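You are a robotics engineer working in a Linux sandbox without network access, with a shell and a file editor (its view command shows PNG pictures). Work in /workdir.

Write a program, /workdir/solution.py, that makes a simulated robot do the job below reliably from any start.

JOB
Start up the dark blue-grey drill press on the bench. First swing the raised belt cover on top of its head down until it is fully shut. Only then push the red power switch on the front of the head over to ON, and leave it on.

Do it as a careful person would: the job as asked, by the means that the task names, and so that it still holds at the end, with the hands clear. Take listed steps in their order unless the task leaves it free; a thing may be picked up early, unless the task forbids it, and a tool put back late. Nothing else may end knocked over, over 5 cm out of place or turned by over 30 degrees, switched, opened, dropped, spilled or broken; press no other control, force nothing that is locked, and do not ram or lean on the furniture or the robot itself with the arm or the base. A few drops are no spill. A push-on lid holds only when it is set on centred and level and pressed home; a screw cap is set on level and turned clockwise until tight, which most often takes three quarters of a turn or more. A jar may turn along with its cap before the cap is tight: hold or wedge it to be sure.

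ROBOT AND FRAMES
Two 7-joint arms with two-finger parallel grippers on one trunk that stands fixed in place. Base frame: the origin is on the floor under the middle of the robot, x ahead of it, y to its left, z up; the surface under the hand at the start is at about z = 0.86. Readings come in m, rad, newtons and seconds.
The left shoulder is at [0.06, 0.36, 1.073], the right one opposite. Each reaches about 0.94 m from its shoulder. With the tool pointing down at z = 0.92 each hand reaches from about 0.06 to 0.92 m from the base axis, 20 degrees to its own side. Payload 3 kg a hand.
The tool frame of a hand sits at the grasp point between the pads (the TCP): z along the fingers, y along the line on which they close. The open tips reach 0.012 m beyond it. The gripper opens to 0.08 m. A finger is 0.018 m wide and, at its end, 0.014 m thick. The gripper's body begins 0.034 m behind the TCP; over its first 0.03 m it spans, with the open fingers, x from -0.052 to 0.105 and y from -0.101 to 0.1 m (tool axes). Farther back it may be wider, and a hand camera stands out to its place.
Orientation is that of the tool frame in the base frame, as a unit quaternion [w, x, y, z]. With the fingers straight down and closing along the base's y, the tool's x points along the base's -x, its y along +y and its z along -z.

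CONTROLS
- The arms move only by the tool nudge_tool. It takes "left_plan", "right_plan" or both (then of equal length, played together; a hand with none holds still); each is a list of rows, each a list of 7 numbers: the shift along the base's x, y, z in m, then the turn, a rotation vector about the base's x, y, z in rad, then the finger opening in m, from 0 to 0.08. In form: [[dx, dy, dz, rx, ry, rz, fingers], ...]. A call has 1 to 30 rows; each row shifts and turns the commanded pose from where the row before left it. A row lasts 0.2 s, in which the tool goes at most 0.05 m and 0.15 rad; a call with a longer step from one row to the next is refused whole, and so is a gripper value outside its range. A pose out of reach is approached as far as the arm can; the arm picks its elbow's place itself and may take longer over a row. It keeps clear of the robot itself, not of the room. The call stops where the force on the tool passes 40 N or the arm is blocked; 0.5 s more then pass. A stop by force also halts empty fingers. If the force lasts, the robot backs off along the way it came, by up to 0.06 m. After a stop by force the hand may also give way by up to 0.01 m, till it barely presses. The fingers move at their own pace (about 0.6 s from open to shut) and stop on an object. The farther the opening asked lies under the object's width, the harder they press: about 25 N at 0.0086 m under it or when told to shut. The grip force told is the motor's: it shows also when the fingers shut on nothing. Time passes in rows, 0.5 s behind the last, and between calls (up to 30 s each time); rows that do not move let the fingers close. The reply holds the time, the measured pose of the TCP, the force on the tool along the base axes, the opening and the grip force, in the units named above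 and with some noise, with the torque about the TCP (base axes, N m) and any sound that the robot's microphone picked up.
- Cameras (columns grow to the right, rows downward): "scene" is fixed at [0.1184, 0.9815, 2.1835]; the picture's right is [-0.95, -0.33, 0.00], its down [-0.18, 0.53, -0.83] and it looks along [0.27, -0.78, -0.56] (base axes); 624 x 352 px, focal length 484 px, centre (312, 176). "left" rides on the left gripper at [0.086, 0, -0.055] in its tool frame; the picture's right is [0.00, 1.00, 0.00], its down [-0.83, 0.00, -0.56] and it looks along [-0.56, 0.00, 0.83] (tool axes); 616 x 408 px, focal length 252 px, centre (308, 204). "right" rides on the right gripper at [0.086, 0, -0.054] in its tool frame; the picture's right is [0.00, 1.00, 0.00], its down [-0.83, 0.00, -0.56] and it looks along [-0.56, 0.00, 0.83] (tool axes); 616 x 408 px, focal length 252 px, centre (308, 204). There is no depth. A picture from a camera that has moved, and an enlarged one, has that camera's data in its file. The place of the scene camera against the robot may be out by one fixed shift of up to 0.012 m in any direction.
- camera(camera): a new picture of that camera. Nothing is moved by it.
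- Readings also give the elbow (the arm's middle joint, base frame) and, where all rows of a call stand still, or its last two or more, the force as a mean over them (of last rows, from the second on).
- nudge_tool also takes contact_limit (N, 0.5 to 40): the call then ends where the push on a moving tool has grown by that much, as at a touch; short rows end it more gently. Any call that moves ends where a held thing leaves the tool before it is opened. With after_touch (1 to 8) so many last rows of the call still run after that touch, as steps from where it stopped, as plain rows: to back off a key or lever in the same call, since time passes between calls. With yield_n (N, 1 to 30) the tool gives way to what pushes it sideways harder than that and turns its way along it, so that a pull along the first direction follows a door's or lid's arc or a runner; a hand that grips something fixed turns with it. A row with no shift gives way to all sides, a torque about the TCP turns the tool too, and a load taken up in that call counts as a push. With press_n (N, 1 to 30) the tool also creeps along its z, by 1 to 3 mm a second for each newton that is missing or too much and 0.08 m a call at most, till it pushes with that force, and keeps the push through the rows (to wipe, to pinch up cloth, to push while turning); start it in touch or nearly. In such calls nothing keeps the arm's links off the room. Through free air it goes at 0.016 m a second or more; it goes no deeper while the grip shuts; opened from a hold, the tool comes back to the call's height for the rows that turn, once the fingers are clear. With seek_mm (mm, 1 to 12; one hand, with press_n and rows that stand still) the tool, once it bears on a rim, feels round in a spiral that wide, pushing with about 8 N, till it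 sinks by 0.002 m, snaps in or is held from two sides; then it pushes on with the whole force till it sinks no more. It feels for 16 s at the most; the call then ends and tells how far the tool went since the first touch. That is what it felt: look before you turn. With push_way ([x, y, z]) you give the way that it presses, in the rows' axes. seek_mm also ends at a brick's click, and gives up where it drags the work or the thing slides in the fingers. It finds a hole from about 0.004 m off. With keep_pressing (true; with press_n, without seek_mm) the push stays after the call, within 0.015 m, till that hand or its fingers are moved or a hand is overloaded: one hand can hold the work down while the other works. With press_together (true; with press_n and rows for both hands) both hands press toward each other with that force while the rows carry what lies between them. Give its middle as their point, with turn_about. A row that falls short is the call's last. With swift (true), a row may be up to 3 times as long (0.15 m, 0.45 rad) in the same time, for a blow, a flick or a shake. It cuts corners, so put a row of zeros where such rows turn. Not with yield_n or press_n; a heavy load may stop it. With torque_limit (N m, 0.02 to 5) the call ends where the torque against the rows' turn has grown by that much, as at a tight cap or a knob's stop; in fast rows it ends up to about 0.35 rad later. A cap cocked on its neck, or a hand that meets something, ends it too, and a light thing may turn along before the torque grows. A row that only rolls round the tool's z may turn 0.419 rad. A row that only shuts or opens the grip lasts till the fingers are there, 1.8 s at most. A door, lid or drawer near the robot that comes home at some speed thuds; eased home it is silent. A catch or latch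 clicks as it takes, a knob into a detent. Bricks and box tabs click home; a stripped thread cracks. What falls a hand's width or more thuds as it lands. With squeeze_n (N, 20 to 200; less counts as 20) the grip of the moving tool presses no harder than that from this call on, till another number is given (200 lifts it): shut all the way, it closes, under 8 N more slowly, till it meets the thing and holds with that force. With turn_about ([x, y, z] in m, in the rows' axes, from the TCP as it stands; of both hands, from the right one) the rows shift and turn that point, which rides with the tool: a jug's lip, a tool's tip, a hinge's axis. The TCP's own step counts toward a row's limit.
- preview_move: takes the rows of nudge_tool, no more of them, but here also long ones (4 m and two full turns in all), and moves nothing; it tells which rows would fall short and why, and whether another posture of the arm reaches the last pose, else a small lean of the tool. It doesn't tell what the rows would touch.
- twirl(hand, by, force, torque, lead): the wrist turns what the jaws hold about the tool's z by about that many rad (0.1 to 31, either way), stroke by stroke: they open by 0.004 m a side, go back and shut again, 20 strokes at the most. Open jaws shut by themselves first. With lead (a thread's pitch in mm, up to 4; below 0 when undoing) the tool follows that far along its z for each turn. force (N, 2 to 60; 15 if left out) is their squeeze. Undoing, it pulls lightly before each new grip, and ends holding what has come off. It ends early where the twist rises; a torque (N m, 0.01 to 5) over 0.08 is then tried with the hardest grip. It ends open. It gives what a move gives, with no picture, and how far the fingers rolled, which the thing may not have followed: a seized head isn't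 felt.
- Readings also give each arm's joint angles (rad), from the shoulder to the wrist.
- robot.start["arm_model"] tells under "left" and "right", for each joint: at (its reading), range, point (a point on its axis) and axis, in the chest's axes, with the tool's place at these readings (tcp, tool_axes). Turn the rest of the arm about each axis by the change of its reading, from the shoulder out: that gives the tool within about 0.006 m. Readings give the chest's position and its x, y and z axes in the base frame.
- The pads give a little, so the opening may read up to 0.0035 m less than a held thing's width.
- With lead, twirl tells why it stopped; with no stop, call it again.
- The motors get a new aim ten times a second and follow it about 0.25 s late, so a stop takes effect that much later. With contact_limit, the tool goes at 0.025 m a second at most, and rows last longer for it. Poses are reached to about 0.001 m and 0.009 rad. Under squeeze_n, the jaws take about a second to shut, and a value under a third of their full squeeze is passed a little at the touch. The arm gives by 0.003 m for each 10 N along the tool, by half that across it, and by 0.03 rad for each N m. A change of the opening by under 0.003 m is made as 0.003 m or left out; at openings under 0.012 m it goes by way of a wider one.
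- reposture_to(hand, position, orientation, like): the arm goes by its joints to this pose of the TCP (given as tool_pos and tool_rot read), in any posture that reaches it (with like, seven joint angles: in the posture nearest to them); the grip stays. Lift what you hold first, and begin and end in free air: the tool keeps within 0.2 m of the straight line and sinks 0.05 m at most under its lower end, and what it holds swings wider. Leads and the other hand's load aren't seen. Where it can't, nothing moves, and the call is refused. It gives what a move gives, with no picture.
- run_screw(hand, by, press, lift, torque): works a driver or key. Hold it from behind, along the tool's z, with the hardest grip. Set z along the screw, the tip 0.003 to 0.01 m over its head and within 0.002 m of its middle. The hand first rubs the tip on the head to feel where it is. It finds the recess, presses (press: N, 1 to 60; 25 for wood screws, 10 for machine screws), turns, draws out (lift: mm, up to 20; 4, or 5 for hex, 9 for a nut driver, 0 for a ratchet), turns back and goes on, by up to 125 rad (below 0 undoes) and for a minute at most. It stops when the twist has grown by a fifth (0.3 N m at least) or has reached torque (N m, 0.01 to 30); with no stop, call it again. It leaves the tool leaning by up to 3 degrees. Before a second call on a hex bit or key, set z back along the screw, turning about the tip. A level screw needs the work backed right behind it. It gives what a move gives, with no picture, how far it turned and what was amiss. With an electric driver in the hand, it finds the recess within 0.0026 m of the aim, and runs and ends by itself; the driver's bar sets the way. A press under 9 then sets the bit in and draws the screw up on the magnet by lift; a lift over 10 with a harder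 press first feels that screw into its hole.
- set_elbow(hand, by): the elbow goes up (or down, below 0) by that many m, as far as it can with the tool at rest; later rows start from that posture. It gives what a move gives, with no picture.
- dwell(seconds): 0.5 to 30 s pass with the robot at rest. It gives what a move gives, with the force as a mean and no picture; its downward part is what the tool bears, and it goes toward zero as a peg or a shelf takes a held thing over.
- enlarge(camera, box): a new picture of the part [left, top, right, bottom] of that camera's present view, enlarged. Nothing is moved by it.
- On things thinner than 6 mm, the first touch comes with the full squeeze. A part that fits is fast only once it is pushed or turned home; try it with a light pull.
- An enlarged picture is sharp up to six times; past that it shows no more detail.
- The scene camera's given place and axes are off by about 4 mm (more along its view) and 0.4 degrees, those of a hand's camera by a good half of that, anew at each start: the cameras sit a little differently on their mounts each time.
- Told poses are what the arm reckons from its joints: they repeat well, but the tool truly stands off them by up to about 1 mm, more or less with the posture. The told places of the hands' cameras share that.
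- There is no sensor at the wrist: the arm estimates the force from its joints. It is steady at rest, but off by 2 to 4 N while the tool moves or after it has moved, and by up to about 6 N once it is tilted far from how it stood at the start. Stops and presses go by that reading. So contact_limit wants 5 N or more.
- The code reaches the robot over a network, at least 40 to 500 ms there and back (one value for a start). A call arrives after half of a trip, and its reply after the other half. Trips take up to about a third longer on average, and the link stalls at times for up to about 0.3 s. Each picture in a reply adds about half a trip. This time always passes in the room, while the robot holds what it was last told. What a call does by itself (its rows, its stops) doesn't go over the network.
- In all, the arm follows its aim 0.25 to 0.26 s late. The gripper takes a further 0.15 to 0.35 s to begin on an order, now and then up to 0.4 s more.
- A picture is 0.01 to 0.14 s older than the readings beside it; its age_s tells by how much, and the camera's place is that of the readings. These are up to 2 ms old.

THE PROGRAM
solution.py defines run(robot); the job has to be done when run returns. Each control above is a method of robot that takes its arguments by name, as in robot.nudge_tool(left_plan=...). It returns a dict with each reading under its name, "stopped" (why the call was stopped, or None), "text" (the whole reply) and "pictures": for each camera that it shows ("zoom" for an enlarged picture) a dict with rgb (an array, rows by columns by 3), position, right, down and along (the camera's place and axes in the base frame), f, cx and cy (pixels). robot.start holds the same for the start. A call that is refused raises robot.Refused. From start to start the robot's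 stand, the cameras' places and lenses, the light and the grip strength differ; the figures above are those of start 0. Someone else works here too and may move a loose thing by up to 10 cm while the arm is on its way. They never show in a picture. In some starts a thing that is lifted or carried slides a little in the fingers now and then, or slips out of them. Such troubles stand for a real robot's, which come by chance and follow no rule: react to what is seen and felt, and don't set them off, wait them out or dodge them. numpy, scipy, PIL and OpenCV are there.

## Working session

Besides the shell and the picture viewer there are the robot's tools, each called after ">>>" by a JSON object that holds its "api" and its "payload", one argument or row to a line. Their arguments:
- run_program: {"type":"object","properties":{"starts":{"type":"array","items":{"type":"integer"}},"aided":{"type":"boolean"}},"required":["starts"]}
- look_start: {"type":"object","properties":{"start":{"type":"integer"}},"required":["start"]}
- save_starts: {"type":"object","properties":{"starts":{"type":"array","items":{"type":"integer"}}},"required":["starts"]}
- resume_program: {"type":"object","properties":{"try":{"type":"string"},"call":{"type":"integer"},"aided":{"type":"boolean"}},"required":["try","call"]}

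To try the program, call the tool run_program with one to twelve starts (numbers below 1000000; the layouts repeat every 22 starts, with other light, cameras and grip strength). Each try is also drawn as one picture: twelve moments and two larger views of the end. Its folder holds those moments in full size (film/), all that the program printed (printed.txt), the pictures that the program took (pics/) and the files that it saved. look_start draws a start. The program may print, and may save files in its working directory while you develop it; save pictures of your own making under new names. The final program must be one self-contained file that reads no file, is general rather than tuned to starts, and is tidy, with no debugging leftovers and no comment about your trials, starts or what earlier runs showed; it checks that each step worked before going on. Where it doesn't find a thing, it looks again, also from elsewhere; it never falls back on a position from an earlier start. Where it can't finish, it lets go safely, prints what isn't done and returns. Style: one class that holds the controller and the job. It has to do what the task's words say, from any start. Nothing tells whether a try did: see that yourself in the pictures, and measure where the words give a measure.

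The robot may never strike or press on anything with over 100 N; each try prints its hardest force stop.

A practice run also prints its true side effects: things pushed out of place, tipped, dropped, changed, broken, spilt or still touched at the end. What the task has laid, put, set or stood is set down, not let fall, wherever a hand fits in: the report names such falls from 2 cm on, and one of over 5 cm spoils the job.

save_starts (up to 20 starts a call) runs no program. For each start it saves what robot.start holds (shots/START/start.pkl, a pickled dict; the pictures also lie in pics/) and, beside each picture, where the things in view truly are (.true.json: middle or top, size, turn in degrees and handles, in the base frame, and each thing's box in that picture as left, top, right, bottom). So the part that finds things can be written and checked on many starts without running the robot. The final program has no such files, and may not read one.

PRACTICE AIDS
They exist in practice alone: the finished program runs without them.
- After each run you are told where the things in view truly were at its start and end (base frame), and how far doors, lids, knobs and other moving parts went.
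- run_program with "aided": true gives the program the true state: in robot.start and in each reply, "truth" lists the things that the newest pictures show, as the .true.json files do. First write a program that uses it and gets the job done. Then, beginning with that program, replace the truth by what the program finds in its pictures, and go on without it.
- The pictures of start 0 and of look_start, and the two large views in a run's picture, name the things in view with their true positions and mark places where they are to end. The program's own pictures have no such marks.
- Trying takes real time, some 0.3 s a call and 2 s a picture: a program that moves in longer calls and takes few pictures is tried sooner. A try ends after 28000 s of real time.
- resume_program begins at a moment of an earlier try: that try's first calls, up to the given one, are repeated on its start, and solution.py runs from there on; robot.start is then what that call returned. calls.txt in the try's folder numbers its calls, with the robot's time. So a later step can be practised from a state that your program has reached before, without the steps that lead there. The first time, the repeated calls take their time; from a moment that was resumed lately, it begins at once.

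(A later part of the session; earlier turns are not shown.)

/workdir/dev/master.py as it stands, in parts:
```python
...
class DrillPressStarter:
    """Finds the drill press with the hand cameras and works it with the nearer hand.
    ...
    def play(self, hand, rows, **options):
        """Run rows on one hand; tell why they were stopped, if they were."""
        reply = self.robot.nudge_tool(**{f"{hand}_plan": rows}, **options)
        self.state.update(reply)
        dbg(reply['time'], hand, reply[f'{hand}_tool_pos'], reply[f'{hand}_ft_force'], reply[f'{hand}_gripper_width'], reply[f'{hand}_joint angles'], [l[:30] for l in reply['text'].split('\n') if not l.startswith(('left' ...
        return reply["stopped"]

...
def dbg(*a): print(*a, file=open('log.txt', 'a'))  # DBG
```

>>> {"api": "run_program", "payload": {
  "starts": [6,7,11],
  "aided": true
}}

```text
start 6: the program ran to its end; ended at 147 s after 75 calls; force stops 0; side effects: none; picture: runs/010_start6/film.png
truly, at the start (base frame, m): belt cover middle [0.755, -0.083, 1.53], turned to 60.0 degrees (shut 0.0, open 100.0); drill press switch middle [0.57, -0.145, 1.331], turned to -0.0 degrees (shut 0.0, open 50.0); drill press feed lever middle [0.67, -0.231, 1.33], turned to -0.0 degrees (shut 0.0, open 160.0); drill press quill middle [0.635, -0.145, 1.303], slid to -0.0 (shut 0.0, open 0.07); drill press chuck middle [0.635, -0.145, 1.212], turned to 0.0 degrees (shut 0.0, open 360.0); cup lid middle [0.471, -0.502, 1.032], turned -62.0 degrees; drill vise screw middle [0.503, -0.145, 1.07], turned to -0.0 degrees (shut 0.0, open 2520.0); drill vise jaw middle [0.58, -0.145, 1.069], slid to -0.0 (shut 0.0, open 0.028); drill press table middle [0.64, -0.145, 1.041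], slid to 0.06 (shut 0.0, open 0.08); paper coffee cup middle [0.579, -0.306, 0.941], turned -62.0 degrees; paper coffee cup middle [0.471, -0.502, 0.941], turned -62.0 degrees; table crank middle [0.77, -0.217, 1.068], turned to -0.0 degrees (shut -2160.0, open 720.0); tape measure middle [0.539, 0.482, 0.895], turned -50.0 degrees
truly, at the end (base frame, m): belt cover middle [0.755, -0.146, 1.47], turned to -0.0 degrees (shut 0.0, open 100.0); drill press switch middle [0.57, -0.145, 1.345], turned to 49.9 degrees (shut 0.0, open 50.0); drill press quill middle [0.635, -0.145, 1.302], slid to 0.0 (shut 0.0, open 0.07); drill press feed lever middle [0.67, -0.231, 1.33], turned to -0.0 degrees (shut 0.0, open 160.0); drill press chuck middle [0.635, -0.145, 1.212], turned to 99258.2 degrees (shut 0.0, open 360.0)
truly, parts that move: belt cover turns from 0 (shut) to 100 (open) degrees: 60 at the start, -0 to 60 on the way, -0 at the end; drill press switch turns from 0 (shut) to 50 (open) degrees: -0 at the start, -0 to 49.9 on the way, 49.9 at the end; drill press feed lever turns from 0 (shut) to 160 (open) degrees: -0 at the start, -0 to -0 on the way, -0 at the end; drill press quill slides from 0 (shut) to 70 (open) mm: -0 at the start, -0 to -0 on the way, 0 at the end; drill press chuck turns from 0 (shut) to 360 (open) degrees: 0 at the start, 0 to 99258.2 on the way, 99258.2 at the end; drill vise screw turns from 0 (shut) to 2520 (open) degrees: -0 at the start, -0 to -0 on the way, -0 at the end; drill vise jaw slides from 0 (shut) to 28 (open) mm: -0 at the start, -0 to -0 on the way, -0 at the end; drill press table slides from 0 (shut) to 80 (open) mm: 60 at the start, 60 to 60 on the way, 60 at the end
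Done: the belt cover is shut and the switch is ON.

start 7: the program ran to its end; ended at 146 s after 83 calls; force stops 0; side effects: none; picture: runs/010_start7/film.png
truly, at the start (base frame, m): belt cover middle [0.805, -0.033, 1.53], turned to 60.0 degrees (shut 0.0, open 100.0); drill press switch middle [0.62, -0.095, 1.331], turned to -0.0 degrees (shut 0.0, open 50.0); drill press feed lever middle [0.72, -0.181, 1.33], turned to -0.0 degrees (shut 0.0, open 160.0); drill press quill middle [0.685, -0.095, 1.303], slid to -0.0 (shut 0.0, open 0.07); cup lid middle [0.521, -0.452, 1.032], turned -62.0 degrees; drill press chuck middle [0.685, -0.095, 1.212], turned to 0.0 degrees (shut 0.0, open 360.0); drill vise screw middle [0.553, -0.095, 1.07], turned to -0.0 degrees (shut 0.0, open 2520.0); drill vise jaw middle [0.63, -0.095, 1.069], slid to -0.0 (shut 0.0, open 0.028); paper coffee cup middle [0.521, -0.452, 0.941], turned -62.0 degrees; paper coffee cup middle [0.629, -0.256, 0.941], turned -62.0 degrees; drill press table middle [0.69, -0.095, 1.041], slid to 0.06 (shut 0.0, open 0.08); table crank middle [0.82, -0.167, 1.068], turned to -0.0 degrees (shut -2160.0, open 720.0); tape measure middle [0.589, 0.532, 0.895], turned -50.0 degrees
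truly, at the end (base frame, m): belt cover middle [0.805, -0.096, 1.47], turned to -0.0 degrees (shut 0.0, open 100.0); drill press switch middle [0.62, -0.095, 1.345], turned to 50.0 degrees (shut 0.0, open 50.0); drill press quill middle [0.685, -0.095, 1.302], slid to 0.0 (shut 0.0, open 0.07); drill press feed lever middle [0.72, -0.181, 1.33], turned to -0.0 degrees (shut 0.0, open 160.0); drill press chuck middle [0.685, -0.095, 1.212], turned to 81963.5 degrees (shut 0.0, open 360.0)
truly, parts that move: belt cover turns from 0 (shut) to 100 (open) degrees: 60 at the start, -0 to 60.2 on the way, -0 at the end; drill press switch turns from 0 (shut) to 50 (open) degrees: -0 at the start, -0 to 50 on the way, 50 at the end; drill press feed lever turns from 0 (shut) to 160 (open) degrees: -0 at the start, -0 to -0 on the way, -0 at the end; drill press quill slides from 0 (shut) to 70 (open) mm: -0 at the start, -0 to -0 on the way, 0 at the end; drill press chuck turns from 0 (shut) to 360 (open) degrees: 0 at the start, 0 to 81963.5 on the way, 81963.5 at the end; drill vise screw turns from 0 (shut) to 2520 (open) degrees: -0 at the start, -0 to -0 on the way, -0 at the end; drill vise jaw slides from 0 (shut) to 28 (open) mm: -0 at the start, -0 to -0 on the way, -0 at the end; drill press table slides from 0 (shut) to 80 (open) mm: 60 at the start, 60 to 60 on the way, 60 at the end
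Done: the belt cover is shut and the switch is ON.

start 11: the program ran to its end; ended at 29 s after 13 calls; force stops 0; side effects: none; picture: runs/010_start11/film.png
truly, at the start (base frame, m): belt cover middle [0.755, -0.033, 1.53], turned to 60.0 degrees (shut 0.0, open 100.0); drill press switch middle [0.57, -0.095, 1.331], turned to -0.0 degrees (shut 0.0, open 50.0); drill press feed lever middle [0.67, -0.181, 1.33], turned to -0.0 degrees (shut 0.0, open 160.0); drill press chuck middle [0.635, -0.095, 1.212], turned to 0.0 degrees (shut 0.0, open 360.0); cup lid middle [0.471, -0.452, 1.032], turned -62.0 degrees; drill vise jaw middle [0.58, -0.095, 1.069], slid to -0.0 (shut 0.0, open 0.028); drill vise screw middle [0.503, -0.095, 1.07], turned to -0.0 degrees (shut 0.0, open 2520.0); table crank middle [0.77, -0.167, 1.068], turned to -0.0 degrees (shut -2160.0, open 720.0); drill press table middle [0.64, -0.095, 1.041], slid to 0.06 (shut 0.0, open 0.08); drill press plug middle [0.957, -0.3, 1.33], turned -90.0 degrees; paper coffee cup middle [0.579, -0.256, 0.941], turned -62.0 degrees; paper coffee cup middle [0.471, -0.452, 0.941], turned -62.0 degrees; tape measure middle [0.539, 0.532, 0.895], turned -50.0 degrees
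truly, at the end (base frame, m): belt cover middle [0.755, -0.033, 1.53], turned to 60.0 degrees (shut 0.0, open 100.0); drill press switch middle [0.57, -0.095, 1.331], turned to -0.0 degrees (shut 0.0, open 50.0); drill press quill middle [0.635, -0.095, 1.303], slid to -0.0 (shut 0.0, open 0.07); cup lid middle [0.471, -0.452, 1.032], turned -62.0 degrees; drill press feed lever middle [0.67, -0.181, 1.33], turned to -0.0 degrees (shut 0.0, open 160.0); drill press chuck middle [0.635, -0.095, 1.212], turned to 0.0 degrees (shut 0.0, open 360.0); drill vise screw middle [0.503, -0.095, 1.07], turned to -0.0 degrees (shut 0.0, open 2520.0); paper coffee cup middle [0.471, -0.452, 0.941], turned -62.0 degrees; drill vise jaw middle [0.58, -0.095, 1.069], slid to -0.0 (shut 0.0, open 0.028)
truly, parts that move: belt cover turns from 0 (shut) to 100 (open) degrees: 60 at the start, 60 to 60 on the way, 60 at the end; drill press switch turns from 0 (shut) to 50 (open) degrees: -0 at the start, -0 to -0 on the way, -0 at the end; drill press feed lever turns from 0 (shut) to 160 (open) degrees: -0 at the start, -0 to -0 on the way, -0 at the end; drill press chuck turns from 0 (shut) to 360 (open) degrees: 0 at the start, 0 to 0 on the way, 0 at the end; drill vise jaw slides from 0 (shut) to 28 (open) mm: -0 at the start, -0 to -0 on the way, -0 at the end; drill vise screw turns from 0 (shut) to 2520 (open) degrees: -0 at the start, -0 to -0 on the way, -0 at the end; table crank turns from -2160 (shut) to 720 (open) degrees: -0 at the start, -0 to -0 on the way, -0 at the end; drill press table slides from 0 (shut) to 80 (open) mm: 60 at the start, 60 to 60 on the way, 60 at the end
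Not done: find the drill press, shut the belt cover, push the switch to ON (the left hand cannot reach its aim).
```

```bash
cd /workdir; for d in runs/010_*; do echo $d; grep -E "FIT|heard|stopped|truth" $d/log.txt | sed -E 's/\[(-?[0-9.]+, ){5}(-?[0-9.]+), -?[0-9.]+\]/q6=\2/' | cut -c1-150; done; grep -A5 -m1 "^[0-9.]* right .0.54.*1.47" runs/010_start6/log.txt | cut -c1-75
```

```text
runs/010_start11
FIT [ 0.5832 -0.0943  1.339 ] [-1.   59.79] 1.2 [-0.0142  0.0013 -0.0067]
truth [('belt cover', 60.0), ('drill press switch', -0.0)]
runs/010_start6
FIT [ 0.585  -0.1485  1.3387] [-0.43 59.79] 0.93 [-0.0158  0.0003 -0.006 ]
truth [('belt cover', 60.0), ('drill press switch', -0.0)]
FIT [ 0.5861 -0.1472  1.3383] [-1.43 60.  ] 1.35 [-0.015  0.    -0.007]
truth [('belt cover', 60.0), ('drill press switch', -0.0)]
FIT [ 0.5861 -0.147   1.338 ] [-1.58 59.79] 1.27 [-0.015  -0.0005 -0.0065]
truth [('belt cover', 60.0), ('drill press switch', -0.0)]
78.6 right [0.5415, -0.1762, 1.4596] [3.0, -2.0, 10.5] 0.0099 q6=-0.108 ['heard: thud']
FIT [ 0.5868 -0.1473  1.3378] [-0.57  0.21] 1.26 [-0.0155  0.0003 -0.0065]
truth [('belt cover', -0.0), ('drill press switch', -0.0)]
106.4 right [0.5543, -0.1462, 1.3192] [0.3, 2.7, 0.5] 0.0 q6=0.124 ['stopped in row 12 (right hand)']
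107.9 right [0.5587, -0.1474, 1.3007] [0.6, 1.2, 2.0] 0.0 q6=0.077 ['heard: click']
FIT [ 0.5866 -0.147   1.3379] [-0.43  0.21] 1.26 [-0.0158 -0.0003 -0.0063]
truth [('belt cover', -0.0), ('drill press switch', -0.0)]
133.1 right [0.5525, -0.1463, 1.3367] [0.9, 1.2, 2.5] 0.0 q6=0.337 ['heard: click']
FIT [ 0.5861 -0.1468  1.3382] [-1.    0.07] 1.25 [-0.0185  0.0003  0.0092]
truth [('belt cover', -0.0), ('drill press switch', 49.9)]
runs/010_start7
FIT [ 0.6329 -0.0932  1.3401] [-3.86 58.15] 1.0 [-0.0155 -0.0025 -0.0062]
FIT [ 0.407  -0.1164  1.474 ] [-23.29   0.07] 0.02 [-0.0194  0.0119  0.0132]
truth [('belt cover', 60.0), ('drill press switch', -0.0)]
FIT [ 0.6361 -0.0946  1.3371] [-0.43 60.07] 1.22 [-0.0173  0.     -0.0065]
truth [('belt cover', 60.0), ('drill press switch', -0.0)]
FIT [ 0.6356 -0.0943  1.337 ] [-0.86 26.79] 1.36 [-0.0168 -0.0003 -0.006 ]
truth [('belt cover', 26.7), ('drill press switch', -0.0)]
FIT [ 0.6364 -0.0946  1.3368] [-0.14  1.  ] 1.35 [-0.0172  0.0003 -0.006 ]
truth [('belt cover', 2.7), ('drill press switch', -0.0)]
85.8 right [0.5922, -0.124, 1.4608] [2.5, -0.4, -1.8] 0.0095 q6=-0.086 ['heard: thud']
87.8 right [0.5922, -0.1241, 1.4601] [3.9, 0.4, -0.6] 0.0095 q6=-0.093 ['stopped in row 6 (right hand):']
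FIT [ 0.6366 -0.0944  1.3369] [0.14 0.14] 1.25 [-0.0178  0.     -0.0063]
truth [('belt cover', -0.0), ('drill press switch', -0.0)]
FIT [ 0.6363 -0.0945  1.337 ] [-0.14  0.07] 1.23 [-0.0178  0.     -0.0058]
truth [('belt cover', -0.0), ('drill press switch', 0.3)]
134.6 right [0.6018, -0.0941, 1.3353] [3.1, 0.8, -1.7] 0.0 q6=0.417 ['heard: click']
FIT [ 0.6364 -0.0945  1.3368] [-0.29  0.21] 1.26 [-0.0193  0.      0.0097]
truth [('belt cover', -0.0), ('drill press switch', 50.0)]
69.4 right [0.5416, -0.1742, 1.4716] [1.3, 1.5, 3.2] 0.0186 [-0.597, -0.773
71.0 right [0.5416, -0.1745, 1.4716] [1.6, -1.3, 3.3] 0.0096 [-0.597, -0.77
73.5 right [0.5413, -0.1759, 1.4655] [0.8, 0.0, 2.6] 0.0096 [-0.595, -0.777
75.2 right [0.5415, -0.176, 1.4639] [1.6, -0.5, 5.7] 0.0096 [-0.6, -0.778, 
76.9 right [0.5416, -0.1762, 1.4619] [2.2, -1.8, 7.7] 0.0096 [-0.599, -0.77
78.6 right [0.5415, -0.1762, 1.4596] [3.0, -2.0, 10.5] 0.0099 [-0.599, -0.7
```

```bash
cd /workdir; tail -4 runs/010_start11/log.txt | cut -c1-170; grep -E "^(9[5-9]|10[0-9])\." runs/010_start6/log.txt | cut -c1-170; grep -E " (9[5-9]|10[0-9])\." runs/010_start6/calls.txt | tr '\n' ';'; cp dev/master.py solution.py; cat >> solution.py <<'EOF'

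def run(robot):
    s=DrillPressStarter(robot); s.hand='right'
    robot.camera(camera='right')
    for k in range(20):
        d=0.010 if k==0 else 0.001
        s.play('right',[[-d*5/32,0,d,0,0,0,0]]+[[0]*7]*2)
        dbg('   ',[(t['now']) for t in s.state.get('truth',[]) if t['name'] in('drill press switch',)],s.state['right_torque'],s.state['right_elbow'])
        if np.linalg.norm(s.state['right_ft_force'])>18: break
    robot.camera(camera='right'); robot.camera(camera='scene')
EOF
```

```text
21.7 left [0.3596, 0.2804, 1.482] [0.9, 3.2, 2.2] 0.08 [0.188, -0.995, -0.014, 2.14, 0.194, 1.136, -0.25] []
26.1 left [0.3877, -0.1078, 1.5227] [-0.1, 0.8, 0.5] 0.08 [-1.4, -0.688, 1.592, 0.506, 0.084, 1.866, 0.862] []
27.3 left [0.3881, -0.1087, 1.5215] [-0.1, 0.3, 2.9] 0.08 [-1.408, -0.686, 1.609, 0.497, 0.075, 1.869, 0.866] []
28.5 left [0.3882, -0.1088, 1.5215] [-0.2, 0.4, 2.7] 0.08 [-1.408, -0.686, 1.609, 0.497, 0.077, 1.869, 0.866] []
97.3 right [0.4772, -0.1469, 1.3005] [0.8, 1.8, 1.6] 0.0 [-0.045, -0.792, 0.393, 2.56, -1.077, 0.185, 1.403] []
98.5 right [0.4771, -0.147, 1.3008] [1.0, 2.5, 1.9] 0.0 [-0.044, -0.792, 0.393, 2.559, -1.075, 0.187, 1.403] []
103.1 right [0.5594, -0.1467, 1.3006] [1.2, 1.4, 1.5] 0.0 [-0.321, -0.562, 0.543, 2.339, -1.269, 0.08, 1.578] []
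106.4 right [0.5543, -0.1462, 1.3192] [0.3, 2.7, 0.5] 0.0 [-0.229, -0.564, 0.475, 2.337, -1.173, 0.124, 1.457] ['stopped in row 12 (right hand)']
107.9 right [0.5587, -0.1474, 1.3007] [0.6, 1.2, 2.0] 0.0 [-0.323, -0.567, 0.543, 2.342, -1.264, 0.077, 1.574] ['heard: click']
109.0 right [0.5588, -0.1474, 1.3006] [0.7, 1.3, 1.8] 0.0 [-0.323, -0.565, 0.543, 2.342, -1.264, 0.077, 1.573] []
50 97.3 s nudge_tool;51 98.5 s nudge_tool;52 103.1 s nudge_tool;53 106.4 s nudge_tool;54 107.9 s nudge_tool;55 109.0 s nudge_tool;
```

```bash
cd /workdir; cat dev/master.py
```

```text
"""Start the drill press: shut its belt cover, then push its power switch over to ON."""
import itertools

import cv2
import numpy as np
from scipy.spatial.transform import Rotation

X, Y, Z = np.eye(3)


def run(robot):
    DrillPressStarter(robot).run()


class DrillPressStarter:
    """Finds the drill press with the hand cameras and works it with the nearer hand.

    The machine's frame has its origin on the switch's pivot, x into the head, y to the
    left and z up. Its place, its yaw and the cover's angle come from fitting the outline
    of its front to the edges in the pictures.
    """

    # The machine's shape (m). Faces are ((y from, to), (z from, to)). The cover and its
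    # handle bar are given from the hinge, as when shut. ON is marked above the paddle.
    FRONT_X = -0.015
    TRAY = ((-0.080, 0.080), (0.073, 0.108))
    SWITCH_PLATE = ((-0.017, 0.017), (-0.031, 0.031))
    HINGE = np.array([0.0, 0.082, 0.108])
    COVER = ((-0.162, -0.002), (0.0, 0.030))
    BAR = np.array([-0.043, -0.112, 0.0135])
    BAR_LENGTH, BAR_RADIUS = 0.084, 0.005
    PADDLE_X = -0.018

    # Places for the cameras (m): in the base frame with y to the hand's own side, and
    # in the machine's frame.
    LOOKOUTS = ((0.27, 0.32, 1.45), (0.27, 0.22, 1.36), (0.27, 0.42, 1.55))
    CLOSE_VIEWS = ((-0.27, -0.16, 0.16), (-0.30, -0.03, 0.16), (-0.28, 0.11, 0.16))

    # The hand: finger openings (m), the tool pointing ahead with its camera below, and
    # the upper edge of the fingertips in that tool's frame.
    OPEN, APPROACH_GAP, LOOSE_GAP, CLOSED = 0.08, 0.05, 0.018, 0.0
    LEVEL_TOOL = np.column_stack([-Z, Y, X])
    TIP_EDGE = np.array([-0.009, 0.0, 0.012])
    STANDOFF = 0.08

    SHUT_TOLERANCE = np.radians(2.5)
    MIN_MERIT = 0.62
    ATTEMPTS = 3

    def __init__(self, robot):
        self.robot = robot
        self.state = dict(robot.start)
        self.home = {hand: self.tool_pose(hand) for hand in ("left", "right")}
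        self.hand = None
        self.at_machine = False
        self.origin = None
        self.axes = None
        self.cover_angle = None
        self.switch_is_on = False

    # ------------------------------------------------------------------ the job

    def run(self):
        steps = [("find the drill press", self.find_machine),
                 ("shut the belt cover", self.shut_cover),
                 ("push the switch to ON", self.switch_on)]
        for index, (_, step) in enumerate(steps):
            try:
                step()
            except (RuntimeError, self.robot.Refused) as error:
                print(f"Not done: {', '.join(name for name, _ in steps[index:])} ({error}).")
                self.give_up()
                return
        print("Done: the belt cover is shut and the switch is ON.")

    def find_machine(self):
        """Look ahead with both hands until a red thing proves to be the machine's switch."""
        for hand in self.home:
            self.tuck(hand)
        views = []
        for x, y, z in self.LOOKOUTS:
            for hand, side in (("left", 1), ("right", -1)):
                eye = np.array([x, side * y, z])
                views.append(self.look(hand, eye, eye + [1.0, -0.45 * side, -0.1]))
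            if self.measure(views):
                break
        else:
            raise RuntimeError("no drill press in view")
        self.hand, idle = ("left", "right") if self.origin[1] > 0 else ("right", "left")
        self.tuck(idle)
        self.inspect()

    def shut_cover(self):
        """The cover counts as shut when it was felt on its seat and still looks shut once let go."""
        for _ in range(self.ATTEMPTS):
            seated = self.take_handle() and self.swing_down() and self.press_home()
            self.withdraw(self.APPROACH_GAP)
            self.inspect()
            if seated and self.cover_angle < self.SHUT_TOLERANCE:
                return
        raise RuntimeError(f"the cover did not seat; it stands at {np.degrees(self.cover_angle):.0f} degrees")

    def switch_on(self):
        for attempt in range(self.ATTEMPTS):
            self.push_paddle(height=0.003 * attempt)
            self.withdraw(self.CLOSED)
            self.inspect()
            if self.switch_is_on:
                return
        raise RuntimeError("the switch did not stay at ON")

    def give_up(self):
        try:
            self.withdraw(self.APPROACH_GAP)
        except (RuntimeError, self.robot.Refused) as error:
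            print(f"The hand could not be drawn clear ({error}).")

    def take_handle(self):
        """Grip the middle of the bar from the front, with the camera toward the hinge."""
        lifted = self.turn(-self.cover_angle * X)
        tool = self.axes @ lifted @ self.turn(np.pi / 2 * X) @ self.LEVEL_TOOL
        bar = self.to_base(self.HINGE + lifted @ self.BAR)
        return self.approach(bar, tool, self.APPROACH_GAP) and self.grip_bar()

    def grip_bar(self):
        """Shut the fingers; tell whether the bar is between them."""
        self.set_fingers(self.CLOSED)
        return abs(self.state[f"{self.hand}_gripper_width"] - 2 * self.BAR_RADIUS) < 0.005

    def swing_down(self):
        """Lead the bar round the hinge in loose fingers, then grip it and ease the cover down."""
        margin = np.radians(6)
        rest = self.cover_angle
        if rest > 2 * margin:
            self.set_fingers(self.LOOSE_GAP)
            if self.swing(rest - margin, np.radians(2.5), self.LOOSE_GAP, force=20) or not self.grip_bar():
                return False
            rest = margin
        return self.swing(rest + margin, np.radians(0.4), self.CLOSED, force=10)

    def press_home(self):
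        """Press the gripped bar down in small steps; tell whether it came to sink no more."""
        step = 0.003
        rows = [[0.0, 0.0, -step / 3, 0.0, 0.0, 0.0, self.CLOSED]] * 3 + [[0.0] * 6 + [self.CLOSED]]
        for _ in range(5):
            before = self.tool_pose(self.hand)[0][2]
            self.play(self.hand, rows)
            if before - self.tool_pose(self.hand)[0][2] < step / 2:
                return True
        return False

    def swing(self, angle, step, gap, force):
        """Turn the hand down about the hinge; tell whether it met that much force."""
        count = int(np.ceil(angle / step))
        row = [0.0, 0.0, 0.0, *(self.axes[:, 0] * angle / count), gap]
        hinge = self.to_base(self.HINGE + self.BAR[0] * X)
        for first in range(0, count, 30):
            about = hinge - self.tool_pose(self.hand)[0]
            rows = [row] * min(30, count - first)
            if self.play(self.hand, rows, turn_about=about.tolist(), contact_limit=force):
                return True
        return False

    def push_paddle(self, height):
        """Lift the paddle with the shut fingertips, to that height over its pivot.

        The stroke slants outward as the paddle's tip does, so that the tip need not slide.
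        """
        tool = self.axes @ self.turn(np.radians(15) * Y) @ self.LEVEL_TOOL
        below = self.to_base([self.PADDLE_X + 0.003, 0.0, -0.032]) - tool @ self.TIP_EDGE
        above = self.to_base([self.PADDLE_X - 0.002, 0.0, height]) - tool @ self.TIP_EDGE
        if self.approach(below, tool, self.CLOSED):
            self.play(self.hand, self.line(self.hand, above, tool, self.CLOSED, 0.002), contact_limit=15)
            self.play(self.hand, self.line(self.hand, below, tool, self.CLOSED, 0.01))

    def inspect(self):
        """Measure the machine from close by, and from other places if it cannot be made out."""
        for shift in (0.0, 0.03, -0.03):
            aim = self.to_base([0.0, 0.0, 0.14])
            views = [self.look(self.hand, self.to_base(eye + shift * (Y + Z)), aim)
                     for eye in self.CLOSE_VIEWS]
            if self.measure(views):
                return
        raise RuntimeError("the machine's front cannot be made out")

    # ------------------------------------------------------------------ geometry

    def to_base(self, point):
        return self.origin + self.axes @ point

    @staticmethod
    def turn(vector):
        return Rotation.from_rotvec(vector).as_matrix()

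    @staticmethod
    def unit(vector):
        return vector / np.linalg.norm(vector, axis=-1, keepdims=True)

    # ------------------------------------------------------------------ moving

    def tool_pose(self, hand):
        w, x, y, z = self.state[f"{hand}_tool_rot"]
        return np.array(self.state[f"{hand}_tool_pos"]), Rotation.from_quat([x, y, z, w]).as_matrix()

    def play(self, hand, rows, **options):
        """Run rows on one hand; tell why they were stopped, if they were."""
        reply = self.robot.nudge_tool(**{f"{hand}_plan": rows}, **options)
        self.state.update(reply)
        dbg(reply['time'], hand, reply[f'{hand}_tool_pos'], reply[f'{hand}_ft_force'], reply[f'{hand}_gripper_width'], reply[f'{hand}_joint angles'], [l[:30] for l in reply['text'].split('\n') if not l.startswith(('left', 'right', 'chest', 'time'))])  # DBG
        return reply["stopped"]

    def line(self, hand, position, tool, gap, step):
        """Rows that take a hand straight to a pose and let it come to rest."""
        here, axes = self.tool_pose(hand)
        shift = position - here
        turn = Rotation.from_matrix(tool @ axes.T).as_rotvec()
        count = max(np.linalg.norm(shift) / step, np.linalg.norm(turn) / 0.12)
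        count = int(np.clip(np.ceil(count), 1, 29))
        return [[*(shift / count), *(turn / count), gap]] * count + [[0.0] * 6 + [gap]]

    def move(self, hand, position, tool, gap, tolerance=0.01):
        """Go through free air, and check that the hand has arrived."""
        for _ in range(3):
            stopped = self.play(hand, self.line(hand, position, tool, gap, 0.035))
            if stopped:
                raise RuntimeError(f"the {hand} arm was stopped: {stopped}")
            here, axes = self.tool_pose(hand)
            if np.linalg.norm(here - position) < tolerance and np.abs(axes - tool).max() < 0.05:
                return
        raise RuntimeError(f"the {hand} hand cannot reach its aim")

    def set_fingers(self, gap):
        self.play(self.hand, [[0.0] * 6 + [gap]], squeeze_n=20)

    def tuck(self, hand):
        """Hold a hand as at the start, but drawn back toward its shoulder."""
        (x, y, z), tool = self.home[hand]
        self.move(hand, np.array([min(x, 0.36), y, z + 0.03]), tool, self.OPEN)

    def approach(self, position, tool, gap):
        """Come to a pose from in front of the machine; tell whether the way was free."""
        self.move(self.hand, position - self.STANDOFF * self.axes[:, 0], tool, gap, tolerance=0.004)
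        self.set_fingers(gap)
        self.at_machine = True
        return not self.play(self.hand, self.line(self.hand, position, tool, gap, 0.005), contact_limit=12)

    def withdraw(self, gap):
        """Let go and draw the hand straight back, if it is at the machine."""
        if self.at_machine:
            self.set_fingers(gap)
            position, tool = self.tool_pose(self.hand)
            self.move(self.hand, position - self.STANDOFF * self.axes[:, 0], tool, gap)
            self.at_machine = False

    def look(self, hand, eye, aim):
        """Bring a hand's camera to eye, point it at aim and take a picture."""
        camera = self.robot.start["pictures"][hand]
        position, tool = self.home[hand]
        mount = tool.T @ np.column_stack([camera["right"], camera["down"], camera["along"]])
        offset = tool.T @ (camera["position"] - position)
        along = self.unit(aim - eye)
        right = self.unit(np.cross(Z, along))
        tool = np.column_stack([right, np.cross(along, right), along]) @ mount.T
        self.move(hand, eye - tool @ offset, tool, self.OPEN)
        return self.prepare(self.robot.camera(camera=hand)["pictures"][hand])

    # ------------------------------------------------------------------ seeing

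    def measure(self, views):
        """Take the machine's place, cover and switch from the views; tell whether it was seen."""
        fits = [(*self.fit_machine(seen_in, paddle), paddle) for paddle, seen_in in self.find_paddles(views)]
        for f, m, p in fits: dbg('FIT', np.round(f[:3], 4), np.degrees(f[3:]).round(2), round(m, 2), np.round(p - f[:3], 4))  # DBG
        if not fits:
            return False
        fit, merit, paddle = max(fits, key=lambda item: item[1])
        if merit < self.MIN_MERIT:
            return False
        self.origin, self.axes, self.cover_angle = fit[:3], self.turn(fit[3] * Z), fit[4]
        self.switch_is_on = paddle[2] - self.origin[2] > 0.003
        return True

    def prepare(self, picture):
        """Add to a picture its red patches and its gradients, coarse and fine."""
        view = dict(picture)
        view["axes"] = np.column_stack([view["right"], view["down"], view["along"]])
        view["patches"] = self.red_patches(view)
        level = np.log(view["rgb"].astype(np.float32) + 25)
        for detail, sigma in (("coarse", 1.8), ("fine", 0.8)):
            smooth = cv2.GaussianBlur(level, (0, 0), sigma)
            view[detail] = [cv2.Sobel(smooth, cv2.CV_32F, dx, 1 - dx, scale=sigma / 8) for dx in (1, 0)]
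        return view

    def red_patches(self, view):
        """The ray and the angular size of the strongest red patches, the strongest first."""
        red, green, blue = cv2.split(cv2.GaussianBlur(view["rgb"].astype(np.float32), (0, 0), 0.7))
        redness = np.maximum(0.65 * red - green, 0)
        mask = (redness > 0) & (red > 80) & (np.abs(green - blue) < 0.4 * (red - green))
        # Closing joins what a highlight has split.
        mask = cv2.morphologyEx(mask.astype(np.uint8), cv2.MORPH_CLOSE, np.ones((5, 5), np.uint8))
        _, labels, stats, middles = cv2.connectedComponentsWithStats(mask)
        areas = stats[:, cv2.CC_STAT_AREA]
        strongest = np.argsort(-np.bincount(labels.ravel(), weights=redness.ravel()))
        chosen = [label for label in strongest if label > 0 and areas[label] >= 12][:10]
        return [(self.unit(view["axes"] @ [u - view["cx"], v - view["cy"], view["f"]]), np.sqrt(area) / view["f"])
                for area, (u, v) in zip(areas[chosen], middles[chosen] + 0.5)]

    @staticmethod
    def find_paddles(views):
        """Places in reach where rays to red patches of a paddle's size meet, each with its views."""
        def meet(rays):
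            across = [np.eye(3) - np.outer(ray, ray) for _, ray in rays]
            pull = sum(plane @ view["position"] for plane, (view, _) in zip(across, rays))
            return np.linalg.lstsq(sum(across), pull, rcond=None)[0]

        def sightings(point):
            for view in views:
                sight = point - view["position"]
                for ray, size in view["patches"]:
                    miss = np.linalg.norm(np.cross(sight, ray))
                    if miss < 0.012 and 0.006 < size * (sight @ view["along"]) < 0.035:
                        yield view, ray
                        break

        bundles = [list(sightings(meet([(a, ray_a), (b, ray_b)])))
                   for a, b in itertools.combinations(views, 2)
                   for (ray_a, _), (ray_b, _) in itertools.product(a["patches"], b["patches"])]
        paddles = []
        for rays in sorted((rays for rays in bundles if len(rays) >= 2), key=len, reverse=True):
            point = meet(rays)
            is_new = all(np.linalg.norm(point - other) > 0.03 for other, _ in paddles)
            if is_new and np.linalg.norm(point[:2]) < 1.1:
                paddles.append((point, [view for view, _ in rays]))
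        return paddles

    def fit_machine(self, views, paddle):
        """Fit (x, y, z, yaw, cover angle) round a paddle, and give the fit's merit.

        The merit is high where both outlines lie on edges and the tray's face is plain.
        """
        def best(fits, parts, detail):
            fits = np.array(fits)
            return fits[np.argmax(sum(self.edge_strength(views, fits, part, detail) for part in parts))]

        sideways = (-0.004, 0.0, 0.004)
        shifts = list(itertools.product(sideways, sideways, np.arange(-0.015, 0.016, 0.003)))
        fit = best([[*(paddle - self.turn(yaw * Z) @ (self.PADDLE_X * X) + shift), yaw, 0.0]
                    for yaw in np.radians(np.arange(-36, 37, 4)) for shift in shifts], ["body"], "coarse")
        fit = best([[*fit[:4], angle] for angle in np.radians(np.arange(0, 106))], ["cover"], "coarse")
        steps = np.array(list(itertools.product((0, -1, 1), repeat=5))) * [0.001, 0.001, 0.001, 0.01, 0.005]
        for scale in (2, 2, 1, 1, 0.5, 0.25):
            fit = best(fit + scale * steps, ["body", "cover"], "coarse" if scale > 1 else "fine")
        body, cover, face = (self.edge_strength(views, fit[None], part, "fine")[0]
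                             for part in ("body", "cover", "face"))
        return fit, min(body, cover) - face

    def outline(self, part):
        """Points along a part's lines, the lines' directions, and their offset where it is round."""
        def rectangle(x, ys, zs):
            return ([((x, ys[0], z), (x, ys[1], z), 0.0) for z in zs]
                    + [((x, y, zs[0]), (x, y, zs[1]), 0.0) for y in ys])

        if part == "body":
            edges = rectangle(self.FRONT_X, *self.TRAY) + rectangle(0.0, *self.SWITCH_PLATE)
        elif part == "face":
            edges = rectangle(self.FRONT_X, *np.add(self.TRAY, ((0.02, -0.02), (0.011, -0.011))))
        else:
            ends = self.BAR - self.BAR_LENGTH / 2 * Y, self.BAR + self.BAR_LENGTH / 2 * Y
            edges = rectangle(self.FRONT_X, *self.COVER) + [(*ends, side * self.BAR_RADIUS) for side in (-1, 1)]
        samples = [(a + t * np.subtract(b, a), self.unit(np.subtract(b, a)), radius)
                   for a, b, radius in edges for t in np.linspace(0.06, 0.94, 12)]
        return [np.array(column) for column in zip(*samples)]

    def edge_strength(self, views, fits, part, detail):
        """For each fit, how strongly the pictures change across the part's lines."""
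        points, directions, radii = self.outline(part)
        origins, axes = fits[:, :3], self.turn(np.outer(fits[:, 3], Z))
        if part == "cover":
            origins, axes = origins + axes @ self.HINGE, axes @ self.turn(np.outer(-fits[:, 4], X))
        points = origins[:, None] + points @ axes.transpose(0, 2, 1)
        directions = directions @ axes.transpose(0, 2, 1)
        total = 0.0
        for view in views:
            sight = (points - view["position"]) @ view["axes"]
            across = self.unit(np.cross(sight, directions @ view["axes"]))
            sight = sight + radii[:, None] * across
            depth = np.maximum(sight[..., 2], 0.01)
            u = (view["cx"] - 0.5 + view["f"] * sight[..., 0] / depth).astype(np.float32)
            v = (view["cy"] - 0.5 + view["f"] * sight[..., 1] / depth).astype(np.float32)
            normal = self.unit(across[..., :2])
            slope = sum(cv2.remap(view[detail][k], u, v, cv2.INTER_LINEAR) * normal[..., k, None] for k in (0, 1))
            total = total + np.log1p(np.linalg.norm(slope, axis=-1) / 0.04).mean(axis=1)
        return total / len(views)
def dbg(*a): print(*a, file=open('log.txt', 'a'))  # DBG
```

```bash
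cd /workdir; diff dev/master.py solution.py; ls runs; cat runs/010_start6/calls.txt | head -90
```

```text
393a394,403
> 
> def run(robot):
>     s=DrillPressStarter(robot); s.hand='right'
>     robot.camera(camera='right')
>     for k in range(20):
>         d=0.010 if k==0 else 0.001
>         s.play('right',[[-d*5/32,0,d,0,0,0,0]]+[[0]*7]*2)
>         dbg('   ',[(t['now']) for t in s.state.get('truth',[]) if t['name'] in('drill press switch',)],s.state['right_torque'],s.state['right_elbow'])
>         if np.linalg.norm(s.state['right_ft_force'])>18: break
>     robot.camera(camera='right'); robot.camera(camera='scene')
003_start2
004_start2
005_start2
006_start2
007_start0
007_start1
007_start5
008_start1
009_start10
009_start14
009_start25
009_start3
009_start4
009_start8
010_start11
010_start6
010_start7
1 2.4 s nudge_tool
2 4.1 s nudge_tool
3 7.0 s nudge_tool
4 7.6 s camera
5 10.8 s nudge_tool
6 11.3 s camera
7 13.4 s nudge_tool
8 13.8 s camera
9 16.0 s nudge_tool
10 16.4 s camera
11 20.1 s nudge_tool
12 22.3 s nudge_tool
13 22.7 s camera
14 24.9 s nudge_tool
15 25.4 s camera
16 27.6 s nudge_tool
17 27.9 s camera
18 31.2 s nudge_tool
19 32.2 s nudge_tool
20 36.8 s nudge_tool
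21 39.3 s nudge_tool
22 40.9 s nudge_tool
23 42.6 s nudge_tool
24 45.5 s nudge_tool
25 46.0 s camera
26 48.3 s nudge_tool
27 48.7 s camera
28 50.9 s nudge_tool
29 51.4 s camera
30 54.8 s nudge_tool
31 55.8 s nudge_tool
32 60.4 s nudge_tool
33 62.6 s nudge_tool
34 64.1 s nudge_tool
35 69.4 s nudge_tool
36 71.0 s nudge_tool
37 73.5 s nudge_tool
38 75.2 s nudge_tool
39 76.9 s nudge_tool
40 78.6 s nudge_tool
41 80.3 s nudge_tool
42 82.2 s nudge_tool
43 84.0 s nudge_tool
44 88.2 s nudge_tool
45 88.7 s camera
46 90.9 s nudge_tool
47 91.3 s camera
48 93.5 s nudge_tool
49 93.9 s camera
50 97.3 s nudge_tool
51 98.5 s nudge_tool
52 103.1 s nudge_tool
53 106.4 s nudge_tool
54 107.9 s nudge_tool
55 109.0 s nudge_tool
56 110.8 s nudge_tool
57 113.6 s nudge_tool
58 114.0 s camera
59 116.2 s nudge_tool
60 116.6 s camera
61 118.9 s nudge_tool
62 119.3 s camera
63 122.7 s nudge_tool
64 123.8 s nudge_tool
65 128.3 s nudge_tool
66 133.1 s nudge_tool
67 134.9 s nudge_tool
68 136.1 s nudge_tool
69 137.9 s nudge_tool
70 140.7 s nudge_tool
71 141.2 s camera
72 143.4 s nudge_tool
73 143.8 s camera
74 145.9 s nudge_tool
75 146.3 s camera
```

>>> {"api": "resume_program", "payload": {
  "try": "runs/010_start6",
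  "call": 52,
  "aided": true
}}

```text
start 6: the program ran to its end; ended at 136 s after 23 calls; force stops 0; side effects: none; picture: runs/011_start6/film.png
truly, at the start (base frame, m): belt cover middle [0.755, -0.083, 1.53], turned to 60.0 degrees (shut 0.0, open 100.0); drill press switch middle [0.57, -0.145, 1.331], turned to -0.0 degrees (shut 0.0, open 50.0); drill press feed lever middle [0.67, -0.231, 1.33], turned to -0.0 degrees (shut 0.0, open 160.0); drill press quill middle [0.635, -0.145, 1.303], slid to -0.0 (shut 0.0, open 0.07); drill press chuck middle [0.635, -0.145, 1.212], turned to 0.0 degrees (shut 0.0, open 360.0); cup lid middle [0.471, -0.502, 1.032], turned -62.0 degrees; drill vise screw middle [0.503, -0.145, 1.07], turned to -0.0 degrees (shut 0.0, open 2520.0); drill vise jaw middle [0.58, -0.145, 1.069], slid to -0.0 (shut 0.0, open 0.028); drill press table middle [0.64, -0.145, 1.041], slid to 0.06 (shut 0.0, open 0.08); paper coffee cup middle [0.579, -0.306, 0.941], turned -62.0 degrees; paper coffee cup middle [0.471, -0.502, 0.941], turned -62.0 degrees; table crank middle [0.77, -0.217, 1.068], turned to -0.0 degrees (shut -2160.0, open 720.0); tape measure middle [0.539, 0.482, 0.895], turned -50.0 degrees
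truly, at the end (base frame, m): belt cover middle [0.755, -0.146, 1.47], turned to -0.0 degrees (shut 0.0, open 100.0); drill press switch middle [0.57, -0.145, 1.345], turned to 50.0 degrees (shut 0.0, open 50.0); drill press quill middle [0.635, -0.145, 1.302], slid to 0.0 (shut 0.0, open 0.07); drill press chuck middle [0.635, -0.145, 1.212], turned to 45532.7 degrees (shut 0.0, open 360.0); drill press feed lever middle [0.67, -0.231, 1.33], turned to -0.0 degrees (shut 0.0, open 160.0); drill vise jaw middle [0.58, -0.145, 1.069], slid to -0.0 (shut 0.0, open 0.028); drill vise screw middle [0.503, -0.145, 1.07], turned to -0.0 degrees (shut 0.0, open 2520.0); drill press table middle [0.64, -0.145, 1.041], slid to 0.06 (shut 0.0, open 0.08); table crank middle [0.77, -0.217, 1.068], turned to -0.0 degrees (shut -2160.0, open 720.0); paper coffee cup middle [0.579, -0.306, 0.941], turned -62.0 degrees; drill press plug middle [0.957, -0.35, 1.33], turned -90.0 degrees
truly, parts that move: belt cover turns from 0 (shut) to 100 (open) degrees: 60 at the start, -0 to 60 on the way, -0 at the end; drill press switch turns from 0 (shut) to 50 (open) degrees: -0 at the start, -0 to 50 on the way, 50 at the end; drill press feed lever turns from 0 (shut) to 160 (open) degrees: -0 at the start, -0 to -0 on the way, -0 at the end; drill press quill slides from 0 (shut) to 70 (open) mm: -0 at the start, -0 to -0 on the way, 0 at the end; drill press chuck turns from 0 (shut) to 360 (open) degrees: 0 at the start, 0 to 45532.7 on the way, 45532.7 at the end; drill vise screw turns from 0 (shut) to 2520 (open) degrees: -0 at the start, -0 to -0 on the way, -0 at the end; drill vise jaw slides from 0 (shut) to 28 (open) mm: -0 at the start, -0 to -0 on the way, -0 at the end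; drill press table slides from 0 (shut) to 80 (open) mm: 60 at the start, 60 to 60 on the way, 60 at the end
```

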